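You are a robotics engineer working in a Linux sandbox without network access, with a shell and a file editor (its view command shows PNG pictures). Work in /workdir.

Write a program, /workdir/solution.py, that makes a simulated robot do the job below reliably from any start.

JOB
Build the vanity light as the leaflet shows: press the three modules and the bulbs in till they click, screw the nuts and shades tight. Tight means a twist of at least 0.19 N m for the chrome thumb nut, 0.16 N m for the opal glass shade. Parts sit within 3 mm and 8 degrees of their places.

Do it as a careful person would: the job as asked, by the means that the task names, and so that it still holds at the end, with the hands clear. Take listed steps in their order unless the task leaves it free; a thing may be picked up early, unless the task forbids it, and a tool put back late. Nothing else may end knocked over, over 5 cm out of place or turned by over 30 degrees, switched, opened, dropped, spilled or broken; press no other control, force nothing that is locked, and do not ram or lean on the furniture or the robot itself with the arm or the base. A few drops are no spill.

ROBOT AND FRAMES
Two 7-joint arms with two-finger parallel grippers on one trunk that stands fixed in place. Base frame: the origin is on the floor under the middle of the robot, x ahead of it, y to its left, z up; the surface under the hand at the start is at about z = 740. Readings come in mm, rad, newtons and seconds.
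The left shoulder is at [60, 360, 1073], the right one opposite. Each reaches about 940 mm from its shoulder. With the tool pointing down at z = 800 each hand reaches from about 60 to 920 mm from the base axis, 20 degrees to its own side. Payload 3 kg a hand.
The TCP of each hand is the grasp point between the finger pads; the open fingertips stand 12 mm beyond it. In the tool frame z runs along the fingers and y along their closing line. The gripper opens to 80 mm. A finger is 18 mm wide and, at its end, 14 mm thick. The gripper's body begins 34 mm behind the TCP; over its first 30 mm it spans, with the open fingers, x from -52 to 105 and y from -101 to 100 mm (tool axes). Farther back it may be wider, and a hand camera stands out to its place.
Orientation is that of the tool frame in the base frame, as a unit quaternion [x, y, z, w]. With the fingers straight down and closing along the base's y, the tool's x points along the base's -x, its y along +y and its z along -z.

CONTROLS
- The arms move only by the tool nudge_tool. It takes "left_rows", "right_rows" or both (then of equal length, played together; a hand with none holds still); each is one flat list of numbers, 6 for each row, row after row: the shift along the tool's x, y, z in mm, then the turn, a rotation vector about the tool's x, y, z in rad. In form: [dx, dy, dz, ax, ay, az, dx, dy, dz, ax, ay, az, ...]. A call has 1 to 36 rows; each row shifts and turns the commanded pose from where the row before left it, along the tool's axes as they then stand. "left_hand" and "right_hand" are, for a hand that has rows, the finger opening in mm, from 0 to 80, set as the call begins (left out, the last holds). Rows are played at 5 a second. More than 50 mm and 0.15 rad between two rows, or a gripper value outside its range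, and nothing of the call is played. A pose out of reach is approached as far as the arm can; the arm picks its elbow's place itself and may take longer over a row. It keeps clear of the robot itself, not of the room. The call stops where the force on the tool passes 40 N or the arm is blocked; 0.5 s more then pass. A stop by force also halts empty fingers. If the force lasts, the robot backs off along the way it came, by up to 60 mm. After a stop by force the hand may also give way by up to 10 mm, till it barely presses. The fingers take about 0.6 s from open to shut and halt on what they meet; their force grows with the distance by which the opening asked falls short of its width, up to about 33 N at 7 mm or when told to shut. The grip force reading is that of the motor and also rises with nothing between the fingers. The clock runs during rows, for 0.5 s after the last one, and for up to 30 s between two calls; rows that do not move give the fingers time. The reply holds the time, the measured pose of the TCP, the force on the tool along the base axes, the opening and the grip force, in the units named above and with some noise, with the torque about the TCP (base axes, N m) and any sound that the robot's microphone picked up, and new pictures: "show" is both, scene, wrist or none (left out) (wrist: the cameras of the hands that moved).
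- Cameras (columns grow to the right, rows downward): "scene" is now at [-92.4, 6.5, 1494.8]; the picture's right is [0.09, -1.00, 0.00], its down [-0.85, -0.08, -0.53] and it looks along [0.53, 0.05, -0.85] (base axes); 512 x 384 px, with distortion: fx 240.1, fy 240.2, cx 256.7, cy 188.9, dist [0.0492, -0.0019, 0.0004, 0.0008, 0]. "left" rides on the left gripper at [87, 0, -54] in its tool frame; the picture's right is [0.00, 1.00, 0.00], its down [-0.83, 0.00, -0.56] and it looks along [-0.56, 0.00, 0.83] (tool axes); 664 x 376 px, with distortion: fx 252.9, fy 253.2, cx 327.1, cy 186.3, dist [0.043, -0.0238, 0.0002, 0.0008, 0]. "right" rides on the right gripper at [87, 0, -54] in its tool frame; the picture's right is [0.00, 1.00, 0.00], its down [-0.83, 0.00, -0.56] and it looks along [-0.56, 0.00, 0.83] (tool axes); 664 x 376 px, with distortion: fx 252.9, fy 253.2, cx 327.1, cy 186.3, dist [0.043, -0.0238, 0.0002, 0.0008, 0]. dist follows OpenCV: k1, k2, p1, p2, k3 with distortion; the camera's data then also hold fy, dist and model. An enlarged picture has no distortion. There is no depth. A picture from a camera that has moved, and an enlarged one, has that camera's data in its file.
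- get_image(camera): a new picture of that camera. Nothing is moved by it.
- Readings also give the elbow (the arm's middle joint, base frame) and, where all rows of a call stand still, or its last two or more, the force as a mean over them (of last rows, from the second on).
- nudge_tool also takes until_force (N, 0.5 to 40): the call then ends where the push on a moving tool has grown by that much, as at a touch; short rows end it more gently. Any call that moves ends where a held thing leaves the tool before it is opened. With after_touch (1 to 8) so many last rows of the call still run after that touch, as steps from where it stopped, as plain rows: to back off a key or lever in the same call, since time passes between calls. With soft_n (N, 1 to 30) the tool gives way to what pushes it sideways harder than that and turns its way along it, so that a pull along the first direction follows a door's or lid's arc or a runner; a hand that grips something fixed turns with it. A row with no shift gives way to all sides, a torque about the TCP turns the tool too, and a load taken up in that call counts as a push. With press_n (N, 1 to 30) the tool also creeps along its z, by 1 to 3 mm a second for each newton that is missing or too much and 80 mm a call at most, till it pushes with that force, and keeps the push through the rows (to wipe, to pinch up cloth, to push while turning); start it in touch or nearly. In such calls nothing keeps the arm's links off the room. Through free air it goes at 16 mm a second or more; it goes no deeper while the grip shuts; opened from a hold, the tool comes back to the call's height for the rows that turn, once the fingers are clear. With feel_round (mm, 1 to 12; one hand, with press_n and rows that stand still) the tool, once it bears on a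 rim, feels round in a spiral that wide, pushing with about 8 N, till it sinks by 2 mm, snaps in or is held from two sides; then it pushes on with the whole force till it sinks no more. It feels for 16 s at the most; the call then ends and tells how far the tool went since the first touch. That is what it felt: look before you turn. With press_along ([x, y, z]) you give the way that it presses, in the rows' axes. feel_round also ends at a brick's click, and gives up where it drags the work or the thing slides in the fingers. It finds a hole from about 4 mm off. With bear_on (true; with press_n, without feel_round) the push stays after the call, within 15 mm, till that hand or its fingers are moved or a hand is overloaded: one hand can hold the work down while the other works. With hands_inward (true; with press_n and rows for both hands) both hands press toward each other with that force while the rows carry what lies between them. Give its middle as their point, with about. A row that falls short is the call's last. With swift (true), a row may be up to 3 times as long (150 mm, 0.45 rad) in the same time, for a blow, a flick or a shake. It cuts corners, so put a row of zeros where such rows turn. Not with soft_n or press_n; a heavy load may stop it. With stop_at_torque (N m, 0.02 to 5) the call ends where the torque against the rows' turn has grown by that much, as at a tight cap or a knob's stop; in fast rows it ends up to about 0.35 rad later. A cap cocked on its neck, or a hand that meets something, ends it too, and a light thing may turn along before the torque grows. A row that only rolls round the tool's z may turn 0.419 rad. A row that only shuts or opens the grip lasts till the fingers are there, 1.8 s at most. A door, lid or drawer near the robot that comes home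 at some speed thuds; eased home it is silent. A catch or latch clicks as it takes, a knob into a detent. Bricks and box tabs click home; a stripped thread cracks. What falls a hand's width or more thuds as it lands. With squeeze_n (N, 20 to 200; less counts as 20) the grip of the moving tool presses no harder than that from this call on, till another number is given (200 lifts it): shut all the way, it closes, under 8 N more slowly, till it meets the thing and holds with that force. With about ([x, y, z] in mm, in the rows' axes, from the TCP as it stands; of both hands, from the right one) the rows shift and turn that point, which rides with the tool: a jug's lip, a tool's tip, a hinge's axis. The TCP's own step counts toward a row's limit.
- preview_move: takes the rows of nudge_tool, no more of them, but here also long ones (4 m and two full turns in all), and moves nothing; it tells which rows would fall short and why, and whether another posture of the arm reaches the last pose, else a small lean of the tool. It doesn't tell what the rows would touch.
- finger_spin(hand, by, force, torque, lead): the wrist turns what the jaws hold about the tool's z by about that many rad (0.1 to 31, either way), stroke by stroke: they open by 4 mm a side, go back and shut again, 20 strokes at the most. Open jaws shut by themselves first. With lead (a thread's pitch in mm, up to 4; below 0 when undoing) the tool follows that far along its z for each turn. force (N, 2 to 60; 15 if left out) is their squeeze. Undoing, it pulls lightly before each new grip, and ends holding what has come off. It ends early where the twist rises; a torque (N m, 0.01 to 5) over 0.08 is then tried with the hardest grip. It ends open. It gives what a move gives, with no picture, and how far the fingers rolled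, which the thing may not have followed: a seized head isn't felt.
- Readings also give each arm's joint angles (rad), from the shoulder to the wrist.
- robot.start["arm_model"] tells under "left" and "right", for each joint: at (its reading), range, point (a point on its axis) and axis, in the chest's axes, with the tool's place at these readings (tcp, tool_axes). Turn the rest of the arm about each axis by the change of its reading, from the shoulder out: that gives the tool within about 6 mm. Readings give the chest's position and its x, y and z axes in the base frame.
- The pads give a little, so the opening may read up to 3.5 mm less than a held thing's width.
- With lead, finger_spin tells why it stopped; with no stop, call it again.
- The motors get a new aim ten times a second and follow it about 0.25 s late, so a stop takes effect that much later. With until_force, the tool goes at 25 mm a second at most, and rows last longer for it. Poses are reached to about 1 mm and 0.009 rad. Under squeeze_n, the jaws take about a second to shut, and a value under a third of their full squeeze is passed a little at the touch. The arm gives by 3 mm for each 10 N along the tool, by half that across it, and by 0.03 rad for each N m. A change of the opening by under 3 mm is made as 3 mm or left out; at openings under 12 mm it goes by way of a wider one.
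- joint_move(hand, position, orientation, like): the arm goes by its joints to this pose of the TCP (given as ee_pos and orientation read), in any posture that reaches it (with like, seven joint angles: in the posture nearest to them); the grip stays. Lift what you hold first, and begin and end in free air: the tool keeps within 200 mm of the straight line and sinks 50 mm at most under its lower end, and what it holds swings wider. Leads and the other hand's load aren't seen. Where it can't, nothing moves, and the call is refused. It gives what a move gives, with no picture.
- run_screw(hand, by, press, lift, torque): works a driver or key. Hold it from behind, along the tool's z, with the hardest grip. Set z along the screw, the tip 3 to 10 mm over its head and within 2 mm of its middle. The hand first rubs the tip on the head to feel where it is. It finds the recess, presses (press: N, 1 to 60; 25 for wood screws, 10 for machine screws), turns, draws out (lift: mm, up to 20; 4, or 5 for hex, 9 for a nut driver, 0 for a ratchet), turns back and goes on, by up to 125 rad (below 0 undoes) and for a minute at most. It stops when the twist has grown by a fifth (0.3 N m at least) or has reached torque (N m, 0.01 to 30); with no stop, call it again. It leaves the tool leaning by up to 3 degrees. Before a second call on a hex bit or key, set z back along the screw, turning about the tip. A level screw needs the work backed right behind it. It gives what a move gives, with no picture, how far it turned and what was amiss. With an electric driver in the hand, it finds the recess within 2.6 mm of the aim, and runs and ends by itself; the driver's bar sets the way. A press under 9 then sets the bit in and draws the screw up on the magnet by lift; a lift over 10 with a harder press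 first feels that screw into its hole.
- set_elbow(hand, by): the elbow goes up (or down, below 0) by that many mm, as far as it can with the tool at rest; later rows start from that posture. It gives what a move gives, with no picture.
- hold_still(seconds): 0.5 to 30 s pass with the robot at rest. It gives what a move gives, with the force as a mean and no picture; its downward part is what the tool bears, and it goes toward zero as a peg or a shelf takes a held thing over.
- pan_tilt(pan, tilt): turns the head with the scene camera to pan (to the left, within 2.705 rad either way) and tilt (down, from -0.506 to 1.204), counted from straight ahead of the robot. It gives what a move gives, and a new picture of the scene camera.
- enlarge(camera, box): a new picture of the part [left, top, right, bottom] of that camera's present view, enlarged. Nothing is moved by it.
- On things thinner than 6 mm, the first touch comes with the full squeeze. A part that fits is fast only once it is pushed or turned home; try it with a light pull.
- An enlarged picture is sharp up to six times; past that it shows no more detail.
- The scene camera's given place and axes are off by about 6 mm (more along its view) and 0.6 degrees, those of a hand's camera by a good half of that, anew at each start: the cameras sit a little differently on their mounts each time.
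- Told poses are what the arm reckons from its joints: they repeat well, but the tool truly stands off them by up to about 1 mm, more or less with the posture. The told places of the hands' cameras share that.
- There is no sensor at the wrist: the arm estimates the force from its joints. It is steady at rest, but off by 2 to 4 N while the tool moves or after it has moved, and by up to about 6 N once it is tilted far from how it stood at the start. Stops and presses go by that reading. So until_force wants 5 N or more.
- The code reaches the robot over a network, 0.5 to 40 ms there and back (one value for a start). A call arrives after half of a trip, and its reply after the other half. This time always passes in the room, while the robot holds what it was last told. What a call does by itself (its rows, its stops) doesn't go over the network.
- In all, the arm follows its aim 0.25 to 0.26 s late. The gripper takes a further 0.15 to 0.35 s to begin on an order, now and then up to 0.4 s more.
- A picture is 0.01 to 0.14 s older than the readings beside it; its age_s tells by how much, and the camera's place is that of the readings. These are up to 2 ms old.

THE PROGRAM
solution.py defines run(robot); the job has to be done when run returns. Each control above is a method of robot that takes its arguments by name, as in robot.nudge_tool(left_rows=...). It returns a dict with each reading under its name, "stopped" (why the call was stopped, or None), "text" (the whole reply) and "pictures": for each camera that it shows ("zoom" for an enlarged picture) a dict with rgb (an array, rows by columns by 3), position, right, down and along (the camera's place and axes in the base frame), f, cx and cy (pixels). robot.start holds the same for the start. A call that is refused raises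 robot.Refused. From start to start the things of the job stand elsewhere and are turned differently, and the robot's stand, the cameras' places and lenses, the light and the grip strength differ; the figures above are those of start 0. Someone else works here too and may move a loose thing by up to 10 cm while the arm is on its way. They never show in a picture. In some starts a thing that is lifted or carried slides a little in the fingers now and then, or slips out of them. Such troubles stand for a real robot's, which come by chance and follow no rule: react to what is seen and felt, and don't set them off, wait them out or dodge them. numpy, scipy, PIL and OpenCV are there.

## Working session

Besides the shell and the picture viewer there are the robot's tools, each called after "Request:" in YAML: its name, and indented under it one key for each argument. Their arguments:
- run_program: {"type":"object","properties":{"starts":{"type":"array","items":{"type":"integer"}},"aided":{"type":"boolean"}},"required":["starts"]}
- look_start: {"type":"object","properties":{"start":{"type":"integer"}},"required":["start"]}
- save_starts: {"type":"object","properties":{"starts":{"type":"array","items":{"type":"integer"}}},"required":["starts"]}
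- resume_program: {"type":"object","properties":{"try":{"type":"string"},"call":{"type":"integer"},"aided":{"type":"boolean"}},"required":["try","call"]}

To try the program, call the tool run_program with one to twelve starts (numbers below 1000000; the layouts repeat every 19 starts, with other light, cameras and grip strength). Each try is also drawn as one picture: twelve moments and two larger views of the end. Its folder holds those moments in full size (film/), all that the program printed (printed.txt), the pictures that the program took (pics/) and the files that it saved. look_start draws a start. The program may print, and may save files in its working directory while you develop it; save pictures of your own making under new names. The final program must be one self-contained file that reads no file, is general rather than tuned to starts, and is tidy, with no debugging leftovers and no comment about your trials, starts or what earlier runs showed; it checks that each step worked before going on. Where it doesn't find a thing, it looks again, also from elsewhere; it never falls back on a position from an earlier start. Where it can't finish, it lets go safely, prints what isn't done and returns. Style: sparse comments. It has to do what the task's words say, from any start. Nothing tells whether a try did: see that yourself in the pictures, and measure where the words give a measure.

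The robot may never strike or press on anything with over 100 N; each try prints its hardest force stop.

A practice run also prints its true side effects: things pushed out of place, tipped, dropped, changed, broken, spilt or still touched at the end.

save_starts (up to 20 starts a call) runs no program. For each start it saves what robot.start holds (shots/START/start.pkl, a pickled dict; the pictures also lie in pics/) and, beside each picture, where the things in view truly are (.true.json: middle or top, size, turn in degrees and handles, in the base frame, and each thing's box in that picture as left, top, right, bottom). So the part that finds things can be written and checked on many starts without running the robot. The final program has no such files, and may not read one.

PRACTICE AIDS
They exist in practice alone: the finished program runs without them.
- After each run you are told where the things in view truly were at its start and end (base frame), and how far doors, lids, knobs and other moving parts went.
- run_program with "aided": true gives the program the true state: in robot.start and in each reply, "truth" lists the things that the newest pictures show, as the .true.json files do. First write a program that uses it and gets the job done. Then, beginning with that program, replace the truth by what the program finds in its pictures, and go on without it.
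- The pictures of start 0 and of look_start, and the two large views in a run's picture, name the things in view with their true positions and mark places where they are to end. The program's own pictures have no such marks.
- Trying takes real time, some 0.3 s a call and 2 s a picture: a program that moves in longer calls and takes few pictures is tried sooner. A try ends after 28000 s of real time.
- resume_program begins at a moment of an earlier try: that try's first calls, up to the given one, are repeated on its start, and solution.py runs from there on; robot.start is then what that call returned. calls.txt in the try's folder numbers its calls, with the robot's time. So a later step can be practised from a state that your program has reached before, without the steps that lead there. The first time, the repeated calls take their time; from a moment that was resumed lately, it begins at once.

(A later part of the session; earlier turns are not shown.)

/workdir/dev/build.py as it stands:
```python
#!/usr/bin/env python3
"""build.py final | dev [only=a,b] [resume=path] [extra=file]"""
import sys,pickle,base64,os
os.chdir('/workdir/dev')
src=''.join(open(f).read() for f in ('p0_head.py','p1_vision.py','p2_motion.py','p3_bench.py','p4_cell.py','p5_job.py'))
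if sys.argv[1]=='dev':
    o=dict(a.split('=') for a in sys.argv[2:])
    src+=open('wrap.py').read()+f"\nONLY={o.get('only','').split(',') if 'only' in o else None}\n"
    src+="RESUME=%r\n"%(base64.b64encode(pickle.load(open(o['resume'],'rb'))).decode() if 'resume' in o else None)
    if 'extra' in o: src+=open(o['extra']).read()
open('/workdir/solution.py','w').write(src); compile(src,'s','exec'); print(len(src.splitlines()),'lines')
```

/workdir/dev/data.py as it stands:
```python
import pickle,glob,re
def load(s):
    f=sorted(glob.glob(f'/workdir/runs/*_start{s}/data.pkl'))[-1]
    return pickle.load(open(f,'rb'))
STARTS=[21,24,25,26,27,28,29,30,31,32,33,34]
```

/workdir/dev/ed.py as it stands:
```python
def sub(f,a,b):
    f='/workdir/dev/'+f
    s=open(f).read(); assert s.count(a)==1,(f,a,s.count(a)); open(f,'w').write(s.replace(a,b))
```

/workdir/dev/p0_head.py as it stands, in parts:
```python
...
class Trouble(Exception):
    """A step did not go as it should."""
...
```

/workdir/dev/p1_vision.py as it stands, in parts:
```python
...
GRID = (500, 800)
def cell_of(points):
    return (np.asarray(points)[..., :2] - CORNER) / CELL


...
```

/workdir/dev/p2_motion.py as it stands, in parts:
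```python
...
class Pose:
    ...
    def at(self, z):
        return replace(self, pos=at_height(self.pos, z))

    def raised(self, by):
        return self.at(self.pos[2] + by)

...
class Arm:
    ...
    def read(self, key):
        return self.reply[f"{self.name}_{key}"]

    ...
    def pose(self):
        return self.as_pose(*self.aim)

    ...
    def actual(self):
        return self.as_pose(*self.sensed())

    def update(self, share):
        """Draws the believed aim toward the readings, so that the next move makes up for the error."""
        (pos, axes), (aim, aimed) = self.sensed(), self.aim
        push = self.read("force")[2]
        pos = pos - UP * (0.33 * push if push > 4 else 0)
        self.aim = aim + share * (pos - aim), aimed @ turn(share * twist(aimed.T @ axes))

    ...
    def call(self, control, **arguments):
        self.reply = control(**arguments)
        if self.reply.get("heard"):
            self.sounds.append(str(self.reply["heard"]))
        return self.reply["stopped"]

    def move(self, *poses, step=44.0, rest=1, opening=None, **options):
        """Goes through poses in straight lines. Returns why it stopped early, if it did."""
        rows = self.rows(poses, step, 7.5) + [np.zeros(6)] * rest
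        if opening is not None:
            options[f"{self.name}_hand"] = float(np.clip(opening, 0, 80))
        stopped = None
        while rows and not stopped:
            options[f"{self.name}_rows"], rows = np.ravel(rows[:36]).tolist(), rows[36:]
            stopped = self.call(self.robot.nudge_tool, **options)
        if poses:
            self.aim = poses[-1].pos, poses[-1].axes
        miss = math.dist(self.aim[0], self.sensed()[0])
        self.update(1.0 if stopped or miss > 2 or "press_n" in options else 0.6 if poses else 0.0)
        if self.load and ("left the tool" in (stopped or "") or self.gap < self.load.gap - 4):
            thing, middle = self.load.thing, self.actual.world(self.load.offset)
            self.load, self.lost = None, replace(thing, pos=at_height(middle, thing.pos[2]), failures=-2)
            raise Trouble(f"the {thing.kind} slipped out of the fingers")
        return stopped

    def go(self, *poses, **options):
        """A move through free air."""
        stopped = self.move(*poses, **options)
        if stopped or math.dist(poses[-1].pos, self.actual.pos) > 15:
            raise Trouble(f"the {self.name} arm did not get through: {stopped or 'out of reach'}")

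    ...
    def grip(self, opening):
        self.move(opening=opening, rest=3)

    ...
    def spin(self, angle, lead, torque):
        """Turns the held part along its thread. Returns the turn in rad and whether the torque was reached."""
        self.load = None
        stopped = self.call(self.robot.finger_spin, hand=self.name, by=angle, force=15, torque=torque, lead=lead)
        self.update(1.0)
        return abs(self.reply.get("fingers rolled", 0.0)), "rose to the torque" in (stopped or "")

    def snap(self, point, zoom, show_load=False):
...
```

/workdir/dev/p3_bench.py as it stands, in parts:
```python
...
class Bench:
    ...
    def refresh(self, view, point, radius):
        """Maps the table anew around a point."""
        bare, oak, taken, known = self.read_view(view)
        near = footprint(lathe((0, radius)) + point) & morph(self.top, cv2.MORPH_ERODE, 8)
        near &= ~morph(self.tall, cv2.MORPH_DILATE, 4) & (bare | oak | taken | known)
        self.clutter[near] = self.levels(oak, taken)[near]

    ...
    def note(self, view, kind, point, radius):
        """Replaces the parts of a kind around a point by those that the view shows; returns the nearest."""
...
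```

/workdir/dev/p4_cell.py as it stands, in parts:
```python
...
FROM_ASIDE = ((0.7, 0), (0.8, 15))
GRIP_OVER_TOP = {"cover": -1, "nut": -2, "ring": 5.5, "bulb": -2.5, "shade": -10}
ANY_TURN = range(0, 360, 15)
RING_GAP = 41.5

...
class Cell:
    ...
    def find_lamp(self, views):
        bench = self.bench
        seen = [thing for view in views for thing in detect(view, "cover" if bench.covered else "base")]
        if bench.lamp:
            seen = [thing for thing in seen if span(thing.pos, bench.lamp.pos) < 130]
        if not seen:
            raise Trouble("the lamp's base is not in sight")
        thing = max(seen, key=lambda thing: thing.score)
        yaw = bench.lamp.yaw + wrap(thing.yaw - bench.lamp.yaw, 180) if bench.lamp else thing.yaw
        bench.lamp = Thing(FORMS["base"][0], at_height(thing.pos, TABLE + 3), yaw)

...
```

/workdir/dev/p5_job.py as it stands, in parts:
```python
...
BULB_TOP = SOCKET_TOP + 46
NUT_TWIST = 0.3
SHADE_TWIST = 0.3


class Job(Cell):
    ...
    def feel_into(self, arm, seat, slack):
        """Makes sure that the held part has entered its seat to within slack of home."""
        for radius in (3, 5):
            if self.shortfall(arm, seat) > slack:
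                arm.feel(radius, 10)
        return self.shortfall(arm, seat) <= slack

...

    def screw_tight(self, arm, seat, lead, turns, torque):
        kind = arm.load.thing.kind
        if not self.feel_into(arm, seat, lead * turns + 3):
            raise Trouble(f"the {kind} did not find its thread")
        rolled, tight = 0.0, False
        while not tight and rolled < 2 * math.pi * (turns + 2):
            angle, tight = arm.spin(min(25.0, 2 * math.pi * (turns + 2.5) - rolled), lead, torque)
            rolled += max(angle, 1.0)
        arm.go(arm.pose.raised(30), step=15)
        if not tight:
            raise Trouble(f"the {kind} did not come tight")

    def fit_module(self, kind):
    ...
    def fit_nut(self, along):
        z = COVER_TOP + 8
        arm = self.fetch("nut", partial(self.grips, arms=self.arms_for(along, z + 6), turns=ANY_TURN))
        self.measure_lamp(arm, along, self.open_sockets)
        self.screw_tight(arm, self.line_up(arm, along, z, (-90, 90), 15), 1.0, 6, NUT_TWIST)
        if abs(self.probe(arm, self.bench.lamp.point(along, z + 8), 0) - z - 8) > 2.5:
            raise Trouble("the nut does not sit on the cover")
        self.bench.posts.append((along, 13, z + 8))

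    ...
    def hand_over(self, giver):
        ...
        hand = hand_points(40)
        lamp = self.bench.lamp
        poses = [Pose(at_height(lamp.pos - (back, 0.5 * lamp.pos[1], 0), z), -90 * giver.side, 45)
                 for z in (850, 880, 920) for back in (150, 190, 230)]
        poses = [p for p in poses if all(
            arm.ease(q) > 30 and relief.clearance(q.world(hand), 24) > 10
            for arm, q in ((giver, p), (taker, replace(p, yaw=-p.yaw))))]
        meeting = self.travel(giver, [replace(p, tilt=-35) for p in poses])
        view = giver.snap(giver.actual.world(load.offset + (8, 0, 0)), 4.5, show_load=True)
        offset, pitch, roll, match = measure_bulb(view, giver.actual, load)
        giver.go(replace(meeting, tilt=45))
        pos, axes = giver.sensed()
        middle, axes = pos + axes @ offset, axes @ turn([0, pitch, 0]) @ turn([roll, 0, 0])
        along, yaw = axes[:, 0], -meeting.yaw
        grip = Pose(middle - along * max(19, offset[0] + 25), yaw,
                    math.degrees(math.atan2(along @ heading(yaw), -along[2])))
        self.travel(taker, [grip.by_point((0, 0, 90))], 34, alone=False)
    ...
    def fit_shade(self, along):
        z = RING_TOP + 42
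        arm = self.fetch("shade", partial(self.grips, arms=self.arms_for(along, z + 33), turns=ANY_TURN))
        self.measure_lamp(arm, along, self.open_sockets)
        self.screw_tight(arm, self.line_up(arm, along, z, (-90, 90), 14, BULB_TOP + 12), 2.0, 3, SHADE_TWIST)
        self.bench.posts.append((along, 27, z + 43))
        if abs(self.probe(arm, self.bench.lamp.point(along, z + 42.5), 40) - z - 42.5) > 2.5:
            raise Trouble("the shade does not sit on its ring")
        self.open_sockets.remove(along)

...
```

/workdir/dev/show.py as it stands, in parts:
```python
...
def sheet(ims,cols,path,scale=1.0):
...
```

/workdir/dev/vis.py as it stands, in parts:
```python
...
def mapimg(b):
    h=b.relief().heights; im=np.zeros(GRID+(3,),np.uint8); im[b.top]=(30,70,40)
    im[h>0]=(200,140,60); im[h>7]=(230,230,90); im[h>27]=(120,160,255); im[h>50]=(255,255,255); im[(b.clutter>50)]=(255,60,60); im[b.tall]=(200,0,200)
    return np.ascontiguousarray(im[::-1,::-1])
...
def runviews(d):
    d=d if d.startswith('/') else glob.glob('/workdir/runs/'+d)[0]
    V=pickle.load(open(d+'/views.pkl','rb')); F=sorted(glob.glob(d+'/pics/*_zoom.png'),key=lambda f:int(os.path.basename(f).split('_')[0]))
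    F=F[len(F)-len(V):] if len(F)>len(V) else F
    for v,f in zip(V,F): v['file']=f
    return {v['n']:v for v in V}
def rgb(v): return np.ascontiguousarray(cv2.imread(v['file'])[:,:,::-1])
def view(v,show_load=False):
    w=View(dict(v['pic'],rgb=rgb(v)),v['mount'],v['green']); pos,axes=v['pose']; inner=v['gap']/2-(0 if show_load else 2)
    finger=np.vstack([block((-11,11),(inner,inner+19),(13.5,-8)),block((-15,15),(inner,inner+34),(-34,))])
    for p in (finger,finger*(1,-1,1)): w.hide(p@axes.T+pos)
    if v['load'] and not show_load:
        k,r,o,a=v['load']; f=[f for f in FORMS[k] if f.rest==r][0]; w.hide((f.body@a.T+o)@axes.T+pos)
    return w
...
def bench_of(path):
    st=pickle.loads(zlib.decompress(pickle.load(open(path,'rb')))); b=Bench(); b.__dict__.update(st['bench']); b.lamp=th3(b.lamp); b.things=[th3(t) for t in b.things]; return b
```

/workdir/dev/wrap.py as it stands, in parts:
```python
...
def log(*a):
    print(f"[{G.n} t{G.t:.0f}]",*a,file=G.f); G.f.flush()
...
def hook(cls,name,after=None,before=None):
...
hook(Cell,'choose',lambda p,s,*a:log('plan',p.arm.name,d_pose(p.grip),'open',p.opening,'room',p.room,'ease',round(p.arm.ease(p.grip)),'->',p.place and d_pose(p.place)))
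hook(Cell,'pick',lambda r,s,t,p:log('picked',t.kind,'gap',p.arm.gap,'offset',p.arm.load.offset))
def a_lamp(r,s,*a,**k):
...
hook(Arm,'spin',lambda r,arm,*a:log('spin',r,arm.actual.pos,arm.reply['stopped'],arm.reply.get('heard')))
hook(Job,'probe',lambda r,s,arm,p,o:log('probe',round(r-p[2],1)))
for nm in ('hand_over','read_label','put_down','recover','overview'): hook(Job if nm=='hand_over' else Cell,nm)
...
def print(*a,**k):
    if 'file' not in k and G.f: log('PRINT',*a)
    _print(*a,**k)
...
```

```bash
cd /workdir/dev; python3 - <<'EOF'
from ed import sub
sub('p4_cell.py','"cover" if bench.covered else "base"','"lamp" if bench.covered else "base"')
sub('p4_cell.py','''{"cover": -1, "nut": -2, "ring": 5.5, "bulb": -2.5, "shade": -10}''','''{"cover": -1, "nut": -0.5, "ring": 2, "bulb": -2.5, "shade": -10}''')
sub('p4_cell.py','RING_GAP = 41.5','RING_GAP = 39.5')
sub('p2_motion.py','''        if self.load and ("left the tool" in (stopped or "") or self.gap < self.load.gap - 4):
''','''        if self.load and ("left the tool" in (stopped or "") or self.gap < self.load.gap - 4
                          or self.read("grip_force") < 0.35):
''')
sub('p2_motion.py','''force=15, torque=torque, lead=lead)
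        self.update(1.0)
        return abs(self.reply.get("fingers rolled", 0.0)), "rose to the torque" in (stopped or "")
''','''force=20, torque=torque, lead=lead)
        self.update(1.0)
        return abs(self.reply.get("fingers rolled", 0.0)), "rose to the torque" in (stopped or "")

    def roll(self, angle):
        """Turns the tool about its z and returns the twist against it."""
        n = math.ceil(abs(angle) / 0.14)
        self.call(self.robot.nudge_tool, **{f"{self.name}_rows": [0, 0, 0, 0, 0, angle / n] * n + [0] * 12})
        self.update(1.0)
        return self.read("ft_torque")[2]

    def wring(self, enough):
        """Turns the part between the open fingers on with the hardest grip. Returns the highest twist met."""
        opening, highest = self.gap, 0.0
        self.roll(-0.7)
        idle = np.mean([self.roll(0.04) for _ in range(3)])
        self.grip(0)
        for _ in range(12):
            highest = max(highest, self.roll(0.04) - idle)
            if highest >= enough:
                break
        self.grip(opening)
        return highest
''')
sub('p5_job.py','''    def screw_tight(self, arm, seat, lead, turns, torque):
        kind = arm.load.thing.kind
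        if not self.feel_into(arm, seat, lead * turns + 3):
            raise Trouble(f"the {kind} did not find its thread")
        rolled, tight = 0.0, False
        while not tight and rolled < 2 * math.pi * (turns + 2):
            angle, tight = arm.spin(min(25.0, 2 * math.pi * (turns + 2.5) - rolled), lead, torque)
            rolled += max(angle, 1.0)
        arm.go(arm.pose.raised(30), step=15)
        if not tight:
            raise Trouble(f"the {kind} did not come tight")
''','''    def screw_tight(self, arm, seat):
        kind = arm.load.thing.kind
        lead, turns, needed = THREADS[kind]
        if not self.feel_into(arm, seat, lead * turns + 4):
            raise Trouble(f"the {kind} did not find its thread")
        to_go, met = 2 * math.pi * turns + 1, 0.0
        while met < needed + 0.09 and to_go > -25:
            angle, resisted = arm.spin(float(np.clip(to_go, 3, 25)), lead, needed + 0.06)
            to_go -= max(angle, 3)
            z = seat.pos[2] + lead * max(to_go, 0) / (2 * math.pi)
            if not -1 < arm.actual.pos[2] - z < 3:
                arm.go(arm.pose.at(z + 1))
            if resisted or to_go <= 0:
                met = max(met, arm.wring(needed + 0.09))
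        arm.go(arm.pose.raised(30), step=15)
        if met < needed + 0.03:
            raise Trouble(f"the {kind} did not come tight")
''')
sub('p5_job.py','''NUT_TWIST = 0.3
SHADE_TWIST = 0.3
''','''THREADS = {"nut": (1.0, 6, 0.19), "shade": (2.0, 3, 0.16)}  # pitch, turns, twist in N m
''')
sub('p5_job.py',", 15), 1.0, 6, NUT_TWIST)",", 15))")
sub('p5_job.py',", 2.0, 3, SHADE_TWIST)",")")
sub('p5_job.py',"load.offset + (8, 0, 0)), 4.5,","load.offset + (19, 0, 0)), 3.6,")
sub('wrap.py',"hook(Job,'probe'","hook(Arm,'wring',lambda r,arm,*a:log('wring',round(r,2),arm.actual.pos,arm.reply.get('heard')))\nhook(Job,'probe'")
sub('wrap.py',"'gap',p.arm.gap,","'gap',p.arm.gap,p.arm.read('grip_force'),")
EOF
cat > S <<'EOF'
#!/bin/bash
# S run-prefix : summary of the tries
for d in /workdir/runs/$1_start*; do echo "== $(basename $d)"; grep "PRINT\|SLID\|Traceback\|Error\|REFUSED\|passed its limit\|crack\|thud" $d/log.txt | grep -v "  \. [lr] .*PRINT" | sed 's/; trying again//; s/PRINT //' | cut -c1-130 | awk '{k=substr($0,index($0,"]")+1)} k!=p{print} {p=k}'; done
EOF
chmod +x S; ./build.py dev
```

```text
1633 lines
```

Request:
run_program:
  starts: [0,2,3,4,5,6]
  aided: true

```text
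start 0: the program ran to its end; ended at 1048 s after 555 calls; force stops 0; side effects: none; picture: runs/024_start0/film.png
truly, at the start (base frame, mm): lamp base middle [560.0, 26.0, 768.0], turned -91.0 degrees; chrome cover middle [426.0, 91.0, 755.0], turned -91.0 degrees; black seal ring middle [641.0, 132.0, 753.0], turned -91.0 degrees; black seal ring middle [640.0, 58.0, 753.0], turned -91.0 degrees; black seal ring middle [638.0, -16.0, 753.0], turned -91.0 degrees; black dimmer module middle [442.0, -165.0, 750.0], turned -95.0 degrees; red fuse carrier middle [394.0, -324.0, 748.0], turned -104.0 degrees; blue terminal block middle [538.0, -276.0, 749.0], turned 62.0 degrees; chrome thumb nut middle [347.0, -54.0, 748.0], turned 173.0 degrees; chrome thumb nut middle [720.0, 184.0, 748.0], turned 110.0 degrees; capsule bulb middle [466.0, -254.0, 748.0], turned -89.0 degrees; capsule bulb middle [670.0, -326.0, 748.0], turned 73.0 degrees; capsule bulb middle [665.0, -155.0, 748.0], turned -144.0 degrees; opal glass shade middle [719.0, 265.0, 767.0], turned 107.0 degrees; opal glass shade middle [521.0, 462.0, 767.0], turned 107.0 degrees; opal glass shade middle [531.0, 311.0, 767.0], turned -83.0 degrees
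truly, at the end (base frame, mm): lamp base middle [559.0, 26.0, 768.0], turned -91.0 degrees; chrome cover middle [559.0, 25.0, 761.0], turned -91.0 degrees; black seal ring middle [559.0, 25.0, 780.0], turned -23.0 degrees; black seal ring middle [561.0, 176.0, 780.0], turned 166.0 degrees; black seal ring middle [558.0, -124.0, 780.0], turned -61.0 degrees; chrome thumb nut middle [560.0, 101.0, 784.0], turned 159.0 degrees; chrome thumb nut middle [559.0, -49.0, 784.0], turned 170.0 degrees; capsule bulb middle [558.0, -124.0, 815.0], turned 88.0 degrees; capsule bulb middle [559.0, 26.0, 815.0], turned -91.0 degrees; capsule bulb middle [665.0, -155.0, 748.0], turned -144.0 degrees; opal glass shade middle [719.0, 265.0, 767.0], turned 107.0 degrees; opal glass shade middle [521.0, 462.0, 767.0], turned 107.0 degrees; opal glass shade middle [531.0, 311.0, 767.0], turned -83.0 degrees
the ring slipped out of the fingers; trying again
there is no room to grip the bulb; trying again
the bulb has been moved; trying again
there is no room to grip the bulb; trying again
there is no room to grip the bulb; trying again
there is no room to grip the bulb; trying again
there is no room to grip the bulb; trying again
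there is no room to grip the bulb; trying again
there is no room to grip the bulb; trying again
not fitted: bulb, shade, shade, shade

start 2: the program ran to its end; ended at 1408 s after 842 calls; force stops 0; side effects: none; picture: runs/024_start2/film.png
truly, at the start (base frame, mm): lamp base middle [656.0, 48.0, 768.0], turned -95.0 degrees; chrome cover middle [534.0, 77.0, 755.0], turned -95.0 degrees; black seal ring middle [760.0, 122.0, 753.0], turned -86.0 degrees; black seal ring middle [765.0, 48.0, 753.0], turned -86.0 degrees; black seal ring middle [770.0, -26.0, 753.0], turned -86.0 degrees; black dimmer module middle [523.0, -197.0, 750.0], turned -179.0 degrees; red fuse carrier middle [496.0, -361.0, 748.0], turned -51.0 degrees; blue terminal block middle [817.0, -277.0, 749.0], turned -111.0 degrees; chrome thumb nut middle [793.0, -168.0, 748.0], turned 68.0 degrees; chrome thumb nut middle [590.0, 355.0, 748.0], turned 157.0 degrees; capsule bulb middle [439.0, -125.0, 748.0], turned -107.0 degrees; capsule bulb middle [588.0, -251.0, 748.0], turned -96.0 degrees; capsule bulb middle [444.0, -180.0, 748.0], turned 54.0 degrees; opal glass shade middle [688.0, 354.0, 767.0], turned -12.0 degrees; opal glass shade middle [507.0, 380.0, 767.0], turned 153.0 degrees; opal glass shade middle [845.0, 381.0, 767.0], turned -19.0 degrees
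truly, at the end (base frame, mm): lamp base middle [653.0, 45.0, 768.0], turned -95.0 degrees; chrome cover middle [652.0, 45.0, 761.0], turned -95.0 degrees; black seal ring middle [640.0, -105.0, 780.0], turned -71.0 degrees; black seal ring middle [653.0, 45.0, 780.0], turned -56.0 degrees; black seal ring middle [665.0, 195.0, 780.0], turned -82.0 degrees; blue terminal block middle [644.0, -64.0, 757.0], turned -94.0 degrees; chrome thumb nut middle [646.0, -30.0, 784.0], turned 55.0 degrees; chrome thumb nut middle [659.0, 120.0, 784.0], turned 141.0 degrees; capsule bulb middle [439.0, -125.0, 748.0], turned -107.0 degrees; capsule bulb middle [640.0, -104.0, 815.0], turned -90.0 degrees; capsule bulb middle [653.0, 45.0, 815.0], turned -98.0 degrees; opal glass shade middle [688.0, 354.0, 767.0], turned -12.0 degrees; opal glass shade middle [507.0, 380.0, 767.0], turned 153.0 degrees; opal glass shade middle [845.0, 381.0, 767.0], turned -19.0 degrees
the ring has been moved; trying again
no bulb is in sight; trying again
the left arm has no way to its goal; trying again
the left arm has no way to its goal; trying again
the left arm has no way to its goal; trying again
the left arm has no way to its goal; trying again
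the left arm has no way to its goal; trying again
not fitted: bulb, shade, shade, shade

start 3: the program ran to its end; ended at 1670 s after 827 calls; force stops 0; side effects: none; picture: runs/024_start3/film.png
truly, at the start (base frame, mm): lamp base middle [543.0, 9.0, 768.0], turned -95.0 degrees; chrome cover middle [402.0, -12.0, 755.0], turned -89.0 degrees; black seal ring middle [667.0, 99.0, 753.0], turned -99.0 degrees; black seal ring middle [656.0, 26.0, 753.0], turned -99.0 degrees; black seal ring middle [644.0, -47.0, 753.0], turned -99.0 degrees; black dimmer module middle [673.0, -440.0, 750.0], turned 110.0 degrees; red fuse carrier middle [394.0, -425.0, 748.0], turned 124.0 degrees; blue terminal block middle [517.0, -409.0, 749.0], turned -91.0 degrees; chrome thumb nut middle [672.0, -311.0, 748.0], turned 158.0 degrees; chrome thumb nut middle [685.0, 335.0, 748.0], turned -175.0 degrees; capsule bulb middle [664.0, -223.0, 748.0], turned 14.0 degrees; capsule bulb middle [629.0, -149.0, 748.0], turned -70.0 degrees; capsule bulb middle [515.0, -264.0, 748.0], turned -164.0 degrees; opal glass shade middle [619.0, 433.0, 767.0], turned -169.0 degrees; opal glass shade middle [567.0, 318.0, 767.0], turned 0.0 degrees; opal glass shade middle [772.0, 274.0, 767.0], turned 78.0 degrees
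truly, at the end (base frame, mm): lamp base middle [542.0, 13.0, 768.0], turned -96.0 degrees; chrome cover middle [542.0, 13.0, 761.0], turned -95.0 degrees; black seal ring middle [557.0, 162.0, 780.0], turned -111.0 degrees; black seal ring middle [543.0, 13.0, 780.0], turned -106.0 degrees; black seal ring middle [528.0, -137.0, 780.0], turned -124.0 degrees; chrome thumb nut middle [549.0, 88.0, 784.0], turned 145.0 degrees; chrome thumb nut middle [535.0, -62.0, 784.0], turned -159.0 degrees; capsule bulb middle [542.0, 13.0, 815.0], turned -92.0 degrees; capsule bulb middle [556.0, 162.0, 815.0], turned -97.0 degrees; opal glass shade middle [542.0, 13.0, 826.0], turned 78.0 degrees; opal glass shade middle [556.0, 162.0, 826.0], turned 14.0 degrees; opal glass shade middle [528.0, -136.0, 826.0], turned -138.0 degrees
the dimmer has been moved; trying again
the second hand missed the bulb; trying again
the vanity light is built

start 4: the program ran to its end; ended at 496 s after 258 calls; force stops 0; side effects: none; picture: runs/024_start4/film.png
truly, at the start (base frame, mm): lamp base middle [551.0, -102.0, 768.0], turned -92.0 degrees; chrome cover middle [411.0, -63.0, 755.0], turned 77.0 degrees; black seal ring middle [682.0, -24.0, 753.0], turned -103.0 degrees; black seal ring middle [666.0, -97.0, 753.0], turned -103.0 degrees; black seal ring middle [650.0, -169.0, 753.0], turned -103.0 degrees; black dimmer module middle [676.0, -398.0, 750.0], turned -119.0 degrees; red fuse carrier middle [463.0, -543.0, 748.0], turned 64.0 degrees; blue terminal block middle [394.0, -515.0, 749.0], turned 66.0 degrees; chrome thumb nut middle [410.0, -326.0, 748.0], turned -61.0 degrees; chrome thumb nut middle [669.0, 86.0, 748.0], turned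 121.0 degrees; capsule bulb middle [607.0, -582.0, 748.0], turned -106.0 degrees; capsule bulb middle [648.0, -308.0, 748.0], turned -122.0 degrees; capsule bulb middle [416.0, -398.0, 748.0], turned 89.0 degrees; opal glass shade middle [811.0, 143.0, 767.0], turned -50.0 degrees; opal glass shade middle [726.0, 294.0, 767.0], turned 134.0 degrees; opal glass shade middle [495.0, 262.0, 767.0], turned 106.0 degrees
truly, at the end (base frame, mm): lamp base middle [550.0, -102.0, 768.0], turned -92.0 degrees; chrome cover middle [550.0, -103.0, 761.0], turned 88.0 degrees; black seal ring middle [682.0, -24.0, 753.0], turned -103.0 degrees; black seal ring middle [666.0, -97.0, 753.0], turned -103.0 degrees; black seal ring middle [650.0, -169.0, 753.0], turned -103.0 degrees; black dimmer module middle [551.0, -60.0, 758.0], turned -92.0 degrees; chrome thumb nut middle [410.0, -326.0, 748.0], turned -61.0 degrees; chrome thumb nut middle [547.0, -177.0, 784.0], turned 115.0 degrees; capsule bulb middle [607.0, -582.0, 748.0], turned -106.0 degrees; capsule bulb middle [648.0, -308.0, 748.0], turned -122.0 degrees; capsule bulb middle [416.0, -398.0, 748.0], turned 89.0 degrees; opal glass shade middle [811.0, 143.0, 767.0], turned -50.0 degrees; opal glass shade middle [726.0, 294.0, 767.0], turned 134.0 degrees; opal glass shade middle [495.0, 262.0, 767.0], turned 106.0 degrees; oak bulb rack middle [605.0, -435.0, 748.0], turned -90.0 degrees
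the left arm did not get through: stopped in row 20 (left hand): the arm was blocked (forearm on something outside); the commanded pose is now the measured one; trying again
the left arm did not get through: stopped in row 2 (left hand): the arm was blocked; the commanded pose is now the measured one; trying again
the left arm did not get through: stopped in row 2 (left hand): the arm was blocked (forearm on something outside); the commanded pose is now the measured one; trying again
the left arm did not get through: stopped in row 2 (left hand): the arm was blocked (forearm on something outside); the commanded pose is now the measured one; trying again
the left arm did not get through: stopped in row 2 (left hand): the arm was blocked (forearm on something outside); the commanded pose is now the measured one; trying again
the left arm did not get through: stopped in row 4 (left hand): the arm was blocked; the commanded pose is now the measured one; trying again
the left arm did not get through: stopped in row 2 (left hand): the arm was blocked; the commanded pose is now the measured one; trying again
the left arm did not get through: stopped in row 2 (left hand): the arm was blocked; the commanded pose is now the measured one; trying again
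not fitted: nut, ring, ring, ring, bulb, bulb, bulb, shade, shade, shade

start 5: the program ran to its end; ended at 1041 s after 606 calls; force stops 0; side effects: lb bulb is still touched; picture: runs/024_start5/film.png
truly, at the start (base frame, mm): lamp base middle [528.0, 10.0, 768.0], turned -92.0 degrees; chrome cover middle [440.0, 0.0, 755.0], turned -90.0 degrees; black seal ring middle [702.0, 87.0, 753.0], turned -92.0 degrees; black seal ring middle [699.0, 13.0, 753.0], turned -92.0 degrees; black seal ring middle [697.0, -61.0, 753.0], turned -92.0 degrees; black dimmer module middle [447.0, -349.0, 750.0], turned -111.0 degrees; red fuse carrier middle [383.0, -132.0, 748.0], turned 95.0 degrees; blue terminal block middle [641.0, -144.0, 749.0], turned 83.0 degrees; chrome thumb nut middle [513.0, -363.0, 748.0], turned -149.0 degrees; chrome thumb nut middle [383.0, -5.0, 748.0], turned -179.0 degrees; capsule bulb middle [532.0, -414.0, 748.0], turned 0.0 degrees; capsule bulb middle [673.0, -377.0, 748.0], turned 122.0 degrees; capsule bulb middle [667.0, -227.0, 748.0], turned 26.0 degrees; opal glass shade middle [401.0, 328.0, 767.0], turned -84.0 degrees; opal glass shade middle [652.0, 206.0, 767.0], turned -164.0 degrees; opal glass shade middle [580.0, 422.0, 767.0], turned 36.0 degrees
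truly, at the end (base frame, mm): lamp base middle [525.0, 8.0, 768.0], turned -93.0 degrees; chrome cover middle [525.0, 7.0, 761.0], turned -92.0 degrees; black seal ring middle [519.0, -142.0, 780.0], turned -91.0 degrees; black seal ring middle [525.0, 8.0, 780.0], turned -90.0 degrees; black seal ring middle [533.0, 158.0, 780.0], turned -92.0 degrees; blue terminal block middle [521.0, -101.0, 757.0], turned 88.0 degrees; chrome thumb nut middle [529.0, 83.0, 784.0], turned -128.0 degrees; chrome thumb nut middle [522.0, -67.0, 784.0], turned 171.0 degrees; capsule bulb middle [525.0, 8.0, 815.0], turned -92.0 degrees; capsule bulb middle [483.0, 61.0, 943.0], turned -40.0 degrees; capsule bulb middle [519.0, -142.0, 815.0], turned -93.0 degrees; opal glass shade middle [401.0, 328.0, 767.0], turned -84.0 degrees; opal glass shade middle [652.0, 206.0, 767.0], turned -164.0 degrees; opal glass shade middle [580.0, 422.0, 767.0], turned 36.0 degrees; oak seal rest middle [700.0, 10.0, 744.0], turned -92.0 degrees; leaflet middle [852.0, -40.0, 873.0], turned -87.0 degrees
the left arm did not get through: out of reach; trying again
 67, in call
           ~~~~~~~~~~~~^^
Refused: it found no way there; nothing moved

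start 6: the program ran to its end; ended at 951 s after 477 calls; force stops 0; side effects: none; picture: runs/024_start6/film.png
truly, at the start (base frame, mm): lamp base middle [525.0, -45.0, 768.0], turned -90.0 degrees; chrome cover middle [374.0, -81.0, 755.0], turned -88.0 degrees; black seal ring middle [609.0, -11.0, 753.0], turned -91.0 degrees; black seal ring middle [607.0, -85.0, 753.0], turned -91.0 degrees; black seal ring middle [605.0, -159.0, 753.0], turned -91.0 degrees; black dimmer module middle [429.0, -398.0, 750.0], turned -16.0 degrees; red fuse carrier middle [632.0, -406.0, 748.0], turned 55.0 degrees; blue terminal block middle [439.0, -326.0, 749.0], turned 37.0 degrees; chrome thumb nut middle [559.0, -524.0, 748.0], turned -62.0 degrees; chrome thumb nut middle [309.0, 42.0, 748.0], turned -100.0 degrees; capsule bulb middle [492.0, -352.0, 748.0], turned -85.0 degrees; capsule bulb middle [458.0, -163.0, 748.0], turned -92.0 degrees; capsule bulb middle [347.0, -452.0, 748.0], turned 66.0 degrees; opal glass shade middle [686.0, 211.0, 767.0], turned -46.0 degrees; opal glass shade middle [713.0, 311.0, 767.0], turned 178.0 degrees; opal glass shade middle [533.0, 369.0, 767.0], turned 38.0 degrees
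truly, at the end (base frame, mm): lamp base middle [523.0, -46.0, 768.0], turned -90.0 degrees; chrome cover middle [523.0, -46.0, 761.0], turned -91.0 degrees; black seal ring middle [523.0, -46.0, 780.0], turned -87.0 degrees; black seal ring middle [523.0, -196.0, 780.0], turned -69.0 degrees; black seal ring middle [525.0, 104.0, 780.0], turned -92.0 degrees; red fuse carrier middle [523.0, -88.0, 758.0], turned -90.0 degrees; blue terminal block middle [523.0, -155.0, 757.0], turned 90.0 degrees; chrome thumb nut middle [524.0, 29.0, 784.0], turned -78.0 degrees; chrome thumb nut middle [523.0, -121.0, 784.0], turned -118.0 degrees; capsule bulb middle [492.0, -352.0, 748.0], turned -85.0 degrees; capsule bulb middle [523.0, -196.0, 815.0], turned -89.0 degrees; capsule bulb middle [347.0, -452.0, 748.0], turned 66.0 degrees; opal glass shade middle [686.0, 211.0, 767.0], turned -46.0 degrees; opal glass shade middle [713.0, 311.0, 767.0], turned 178.0 degrees; opal glass shade middle [533.0, 369.0, 767.0], turned 38.0 degrees; oak seal rest middle [609.0, -80.0, 744.0], turned -91.0 degrees
there is no room to grip the ring; trying again
 67, in call
           ~~~~~~~~~~~~^^
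Refused: it found no way there; nothing moved
```

```bash
cd /workdir/dev; ./S 024 | cut -c1-110; W=160 ./D 024_start4 236 250
```

```text
== 024_start0
[333 t767] the ring slipped out of the fingers
[364 t799]   inhand ring err [-1.2  0.5  2.5] tilt 2 yaw -22.4 SLID
[408 t855] there is no room to grip the bulb
[417 t864] the bulb has been moved
[508 t997]   inhand bulb err [-2.6  0.2  3.7] tilt 4 yaw 1.0 SLID
[515 t1006]   inhand bulb err [-1.5  0.6  4. ] tilt 3 yaw 0.6 SLID
[538 t1036] there is no room to grip the bulb
[555 t1048] not fitted: bulb, shade, shade, shade
== 024_start2
[73 t102]   inhand dimmer err [-0.7 -0.1 -3.8] tilt 1 yaw 0.3 SLID
[417 t928] the ring has been moved
[682 t1248] no bulb is in sight
[762 t1330] the left arm has no way to its goal
[842 t1408] not fitted: bulb, shade, shade, shade
== 024_start3
[57 t82] the dimmer has been moved
[343 t770]   inhand ring err [-0.3 -0.2  2.5] tilt 0 yaw 61.0 SLID
[374 t814]   inhand ring err [ 0.1 -0.3  3.4] tilt 13 yaw 78.3 SLID
[403 t850]   inhand ring err [-1.2  0.4  2.7] tilt 10 yaw 74.2 SLID
[463 t938]   inhand bulb err [-3.  -0.3  1. ] tilt 3 yaw -0.7 SLID
[470 t947]   inhand bulb err [-2.8  0.2  0.9] tilt 3 yaw -0.8 SLID
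[501 t994]   inhand bulb err [ -3.7  -0.1 -12.8] tilt 159 yaw -0.9 SLID
[510 t1012] the second hand missed the bulb
[827 t1670] the vanity light is built
== 024_start4
[236 t472] the left arm did not get through: stopped in row 20 (left hand): the arm was blocked (forearm on so
[238 t474] the left arm did not get through: stopped in row 2 (left hand): the arm was blocked; the commanded 
[240 t475] the left arm did not get through: stopped in row 2 (left hand): the arm was blocked (forearm on som
[246 t480] the left arm did not get through: stopped in row 4 (left hand): the arm was blocked; the commanded 
[248 t481] the left arm did not get through: stopped in row 2 (left hand): the arm was blocked; the commanded 
[258 t496] not fitted: nut, ring, ring, ring, bulb, bulb, bulb, shade, shade, shade
== 024_start5
[328 t751]   inhand ring err [-0.5  0.4  5.9] tilt 11 yaw -87.5 SLID
[426 t886]   inhand bulb err [-1.9 -0.1  3.6] tilt 4 yaw 0.9 SLID
[433 t896]   inhand bulb err [-1.5  0.2  3.6] tilt 2 yaw 1.0 SLID
[488 t972]   inhand bulb err [ 2.4  0.4 -0.7] tilt 3 yaw -59.0 SLID
[532 t1038] the left arm did not get through: out of reach
[606 t1041]   . REFUSED joint_move it found no way there; nothing moved
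== 024_start6
[311 t754] there is no room to grip the ring
[334 t779]   inhand ring err [-0.3  0.4  7.3] tilt 11 yaw -67.3 SLID
[364 t815]   inhand ring err [-0.2 -0.1  3.3] tilt 5 yaw -85.5 SLID
[414 t871]   inhand ring err [-1.1 -0.3  4.9] tilt 12 yaw 86.3 SLID
[477 t951]   . REFUSED joint_move it found no way there; nothing moved
[236 t472]   . l [422.8, 162.9, 941.2] F [-0.1, -1.4, -1.8] g 0.0 23.8 q [-1.2  1.   1.7 -1.1]  earm on something outside) {'the left forearm leant on something
[236 t472] PRINT the left arm did not get through: stopped in row 20 (left hand): the arm was blocked (forearm on something outside); trying again
[238 t474]   . l [421.7, 162.8, 941.9] F [0.6, -1.5, -2.0] g 0.0 23.5 q [-1.3  1.   1.8 -1.1]  hand): the arm was blocked {'the left forearm leant on something,
[238 t474] PRINT the left arm did not get through: stopped in row 2 (left hand): the arm was blocked; trying again
[240 t475]   . l [417.1, 170.7, 945.0] F [0.5, -1.4, -1.9] g 0.0 23.4 q [-1.3  1.   1.8 -1. ]  earm on something outside) {'the left forearm leant on something,
[240 t475] PRINT the left arm did not get through: stopped in row 2 (left hand): the arm was blocked (forearm on something outside); trying again
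[242 t477]   . l [415.1, 170.5, 945.7] F [1.0, -1.3, -1.5] g 0.0 23.3 q [-1.3  0.9  1.8 -1. ]  earm on something outside) {'the left forearm leant on something,
[242 t477] PRINT the left arm did not get through: stopped in row 2 (left hand): the arm was blocked (forearm on something outside); trying again
[244 t479]   . l [410.4, 179.5, 949.8] F [0.6, -0.9, -1.6] g 0.0 23.8 q [-1.4  0.9  1.8 -1. ]  earm on something outside) {'the left forearm leant on something,
[244 t479] PRINT the left arm did not get through: stopped in row 2 (left hand): the arm was blocked (forearm on something outside); trying again
[246 t480]   . l [416.3, 200.6, 956.9] F [0.4, 0.6, -0.8] g 0.0 23.7 q [-1.5  0.9  1.9 -0.8]  hand): the arm was blocked {'the left forearm leant on something, 
[246 t480] PRINT the left arm did not get through: stopped in row 4 (left hand): the arm was blocked; trying again
[246 t480] ===== <lambda> cpu 34
[248 t481]   . l [416.1, 201.4, 957.4] F [-0.2, 0.5, -0.4] g 0.0 22.8 q [-1.5  0.9  1.9 -0.8]  hand): the arm was blocked {'the left forearm leant on something,
[248 t481] PRINT the left arm did not get through: stopped in row 2 (left hand): the arm was blocked; trying again
[250 t483]   . l [417.3, 205.3, 959.5] F [-0.5, 0.3, 0.1] g 0.0 24.4 q [-1.5  0.8  1.9 -0.8]  hand): the arm was blocked {'the left forearm leant on something, 
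[250 t483] PRINT the left arm did not get through: stopped in row 2 (left hand): the arm was blocked; trying again
```

View /workdir/runs/024_start4/film/11_496s.png

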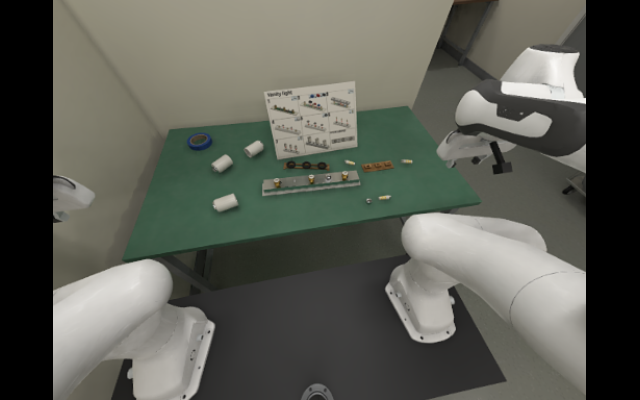

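```bash
cd /workdir/dev; ./L 024_start3 'fit_bulb' | grep -v lamp | sed -n '12,24p'; ./L 024_start2 'fit_bulb(150' | head -12; ls ../runs/024_start0/state* ../runs/024_start6/state* | sed 's/.*state_//' | tr '\n' ' '; cat > t7.py <<'EOF'
from vis import *
ims=[]
def last_state(run,n): return max((f for f in glob.glob(f'/workdir/runs/{run}/state_*.pkl') if int(f.split('_')[-1][:-4])<=n),key=lambda f:int(f.split('_')[-1][:-4]))
for run,n,k in (('024_start6',311,'ring'),('024_start0',408,'bulb')):
    b=bench_of(last_state(run,n)); V=runviews(run); n=max(m for m in V if m<=n); v=view(V[n]); p=V[n]['point']
    t=b.note(v,k,p,45); b.refresh(v,p,130); i,j=(np.array(GRID)-cell_of(p)).astype(int)
    ims+=[rgb(V[n]),cv2.resize(mapimg(b)[i-62:i+63,j-110:j+111],None,fx=3,fy=3,interpolation=0)]
V=runviews('024_start3'); ims+=[rgb(V[501])]
V=runviews('024_start2'); n=[m for m in V if m>600 and 'sight' in V[m]['tag']][0]; print(n); ims+=[rgb(V[n])]
sheet(ims,2,'/tmp/a.png',0.8)
EOF
python3 t7.py
```

```text
[470 t947] touch left bulb off [ 0.4 -0.4  7.1] dyaw 0.2 yaw -90
[471 t952] feel [-0.4, -3.6, -7.3] it sank and bears again, or is held from two sides []
[476 t957] press True [ 528.8 -144.2  833.9] ['snap']
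[478 t960] ===== fit_bulb(0.0,) cpu 40
[482 t969] unwind right
[487 t978] sight right bulb side [ 664.7 -222.6  748.3] yaw -165.9 sc 0.70 err [0.7 0.4 0.3] 0.1
[488 t978] plan right [ 657.  -224.5  754.1] y14 t0 open 32.6 room 24 ease 172 -> None
[496 t989] picked bulb gap 14.8 39.1 offset [-8.4 -0.   6.3]
[501 t994]   inhand bulb err [ -3.7  -0.1 -12.8] tilt 159 yaw -0.9 SLID
[501 t994] measure_bulb [-9.1  0.   5.9] 0.81 -20.68 0.2
[510 t1012] PRINT the second hand missed the bulb; trying again
[514 t1021] unwind left
[527 t1036] sight right bulb side [ 642.2 -170.1  748.3] yaw -149.7 sc 0.70 err [ 0.2 -0.1  0.3] 83.3
[599 t1154] ===== fit_bulb(150.0,) cpu 43
[622 t1179] sight right NONE
[644 t1200] survey sha[837 383]0.83; sha[685 353]0.82; bul[ 441 -125]0.62
[662 t1228] sight right NONE
[682 t1248] sight left NONE
[682 t1248] PRINT no bulb is in sight; trying again
[702 t1266] sight right NONE
[722 t1286] sight left NONE
[742 t1302] survey sha[505 380]0.84; sha[842 381]0.81; sha[684 354]0.79; bul[ 440 -124]0.77
[760 t1327] sight right NONE
[762 t1330] PRINT the left arm has no way to its goal; trying again
[780 t1346] sight right NONE
0.pkl 131.pkl 165.pkl 198.pkl 240.pkl 283.pkl 314.pkl 370.pkl 403.pkl 475.pkl 525.pkl 553.pkl 80.pkl 0.pkl 154.pkl 186.pkl 215.pkl 255.pkl 308.pkl 340.pkl 370.pkl 420.pkl 466.pkl 79.pkl 607
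```

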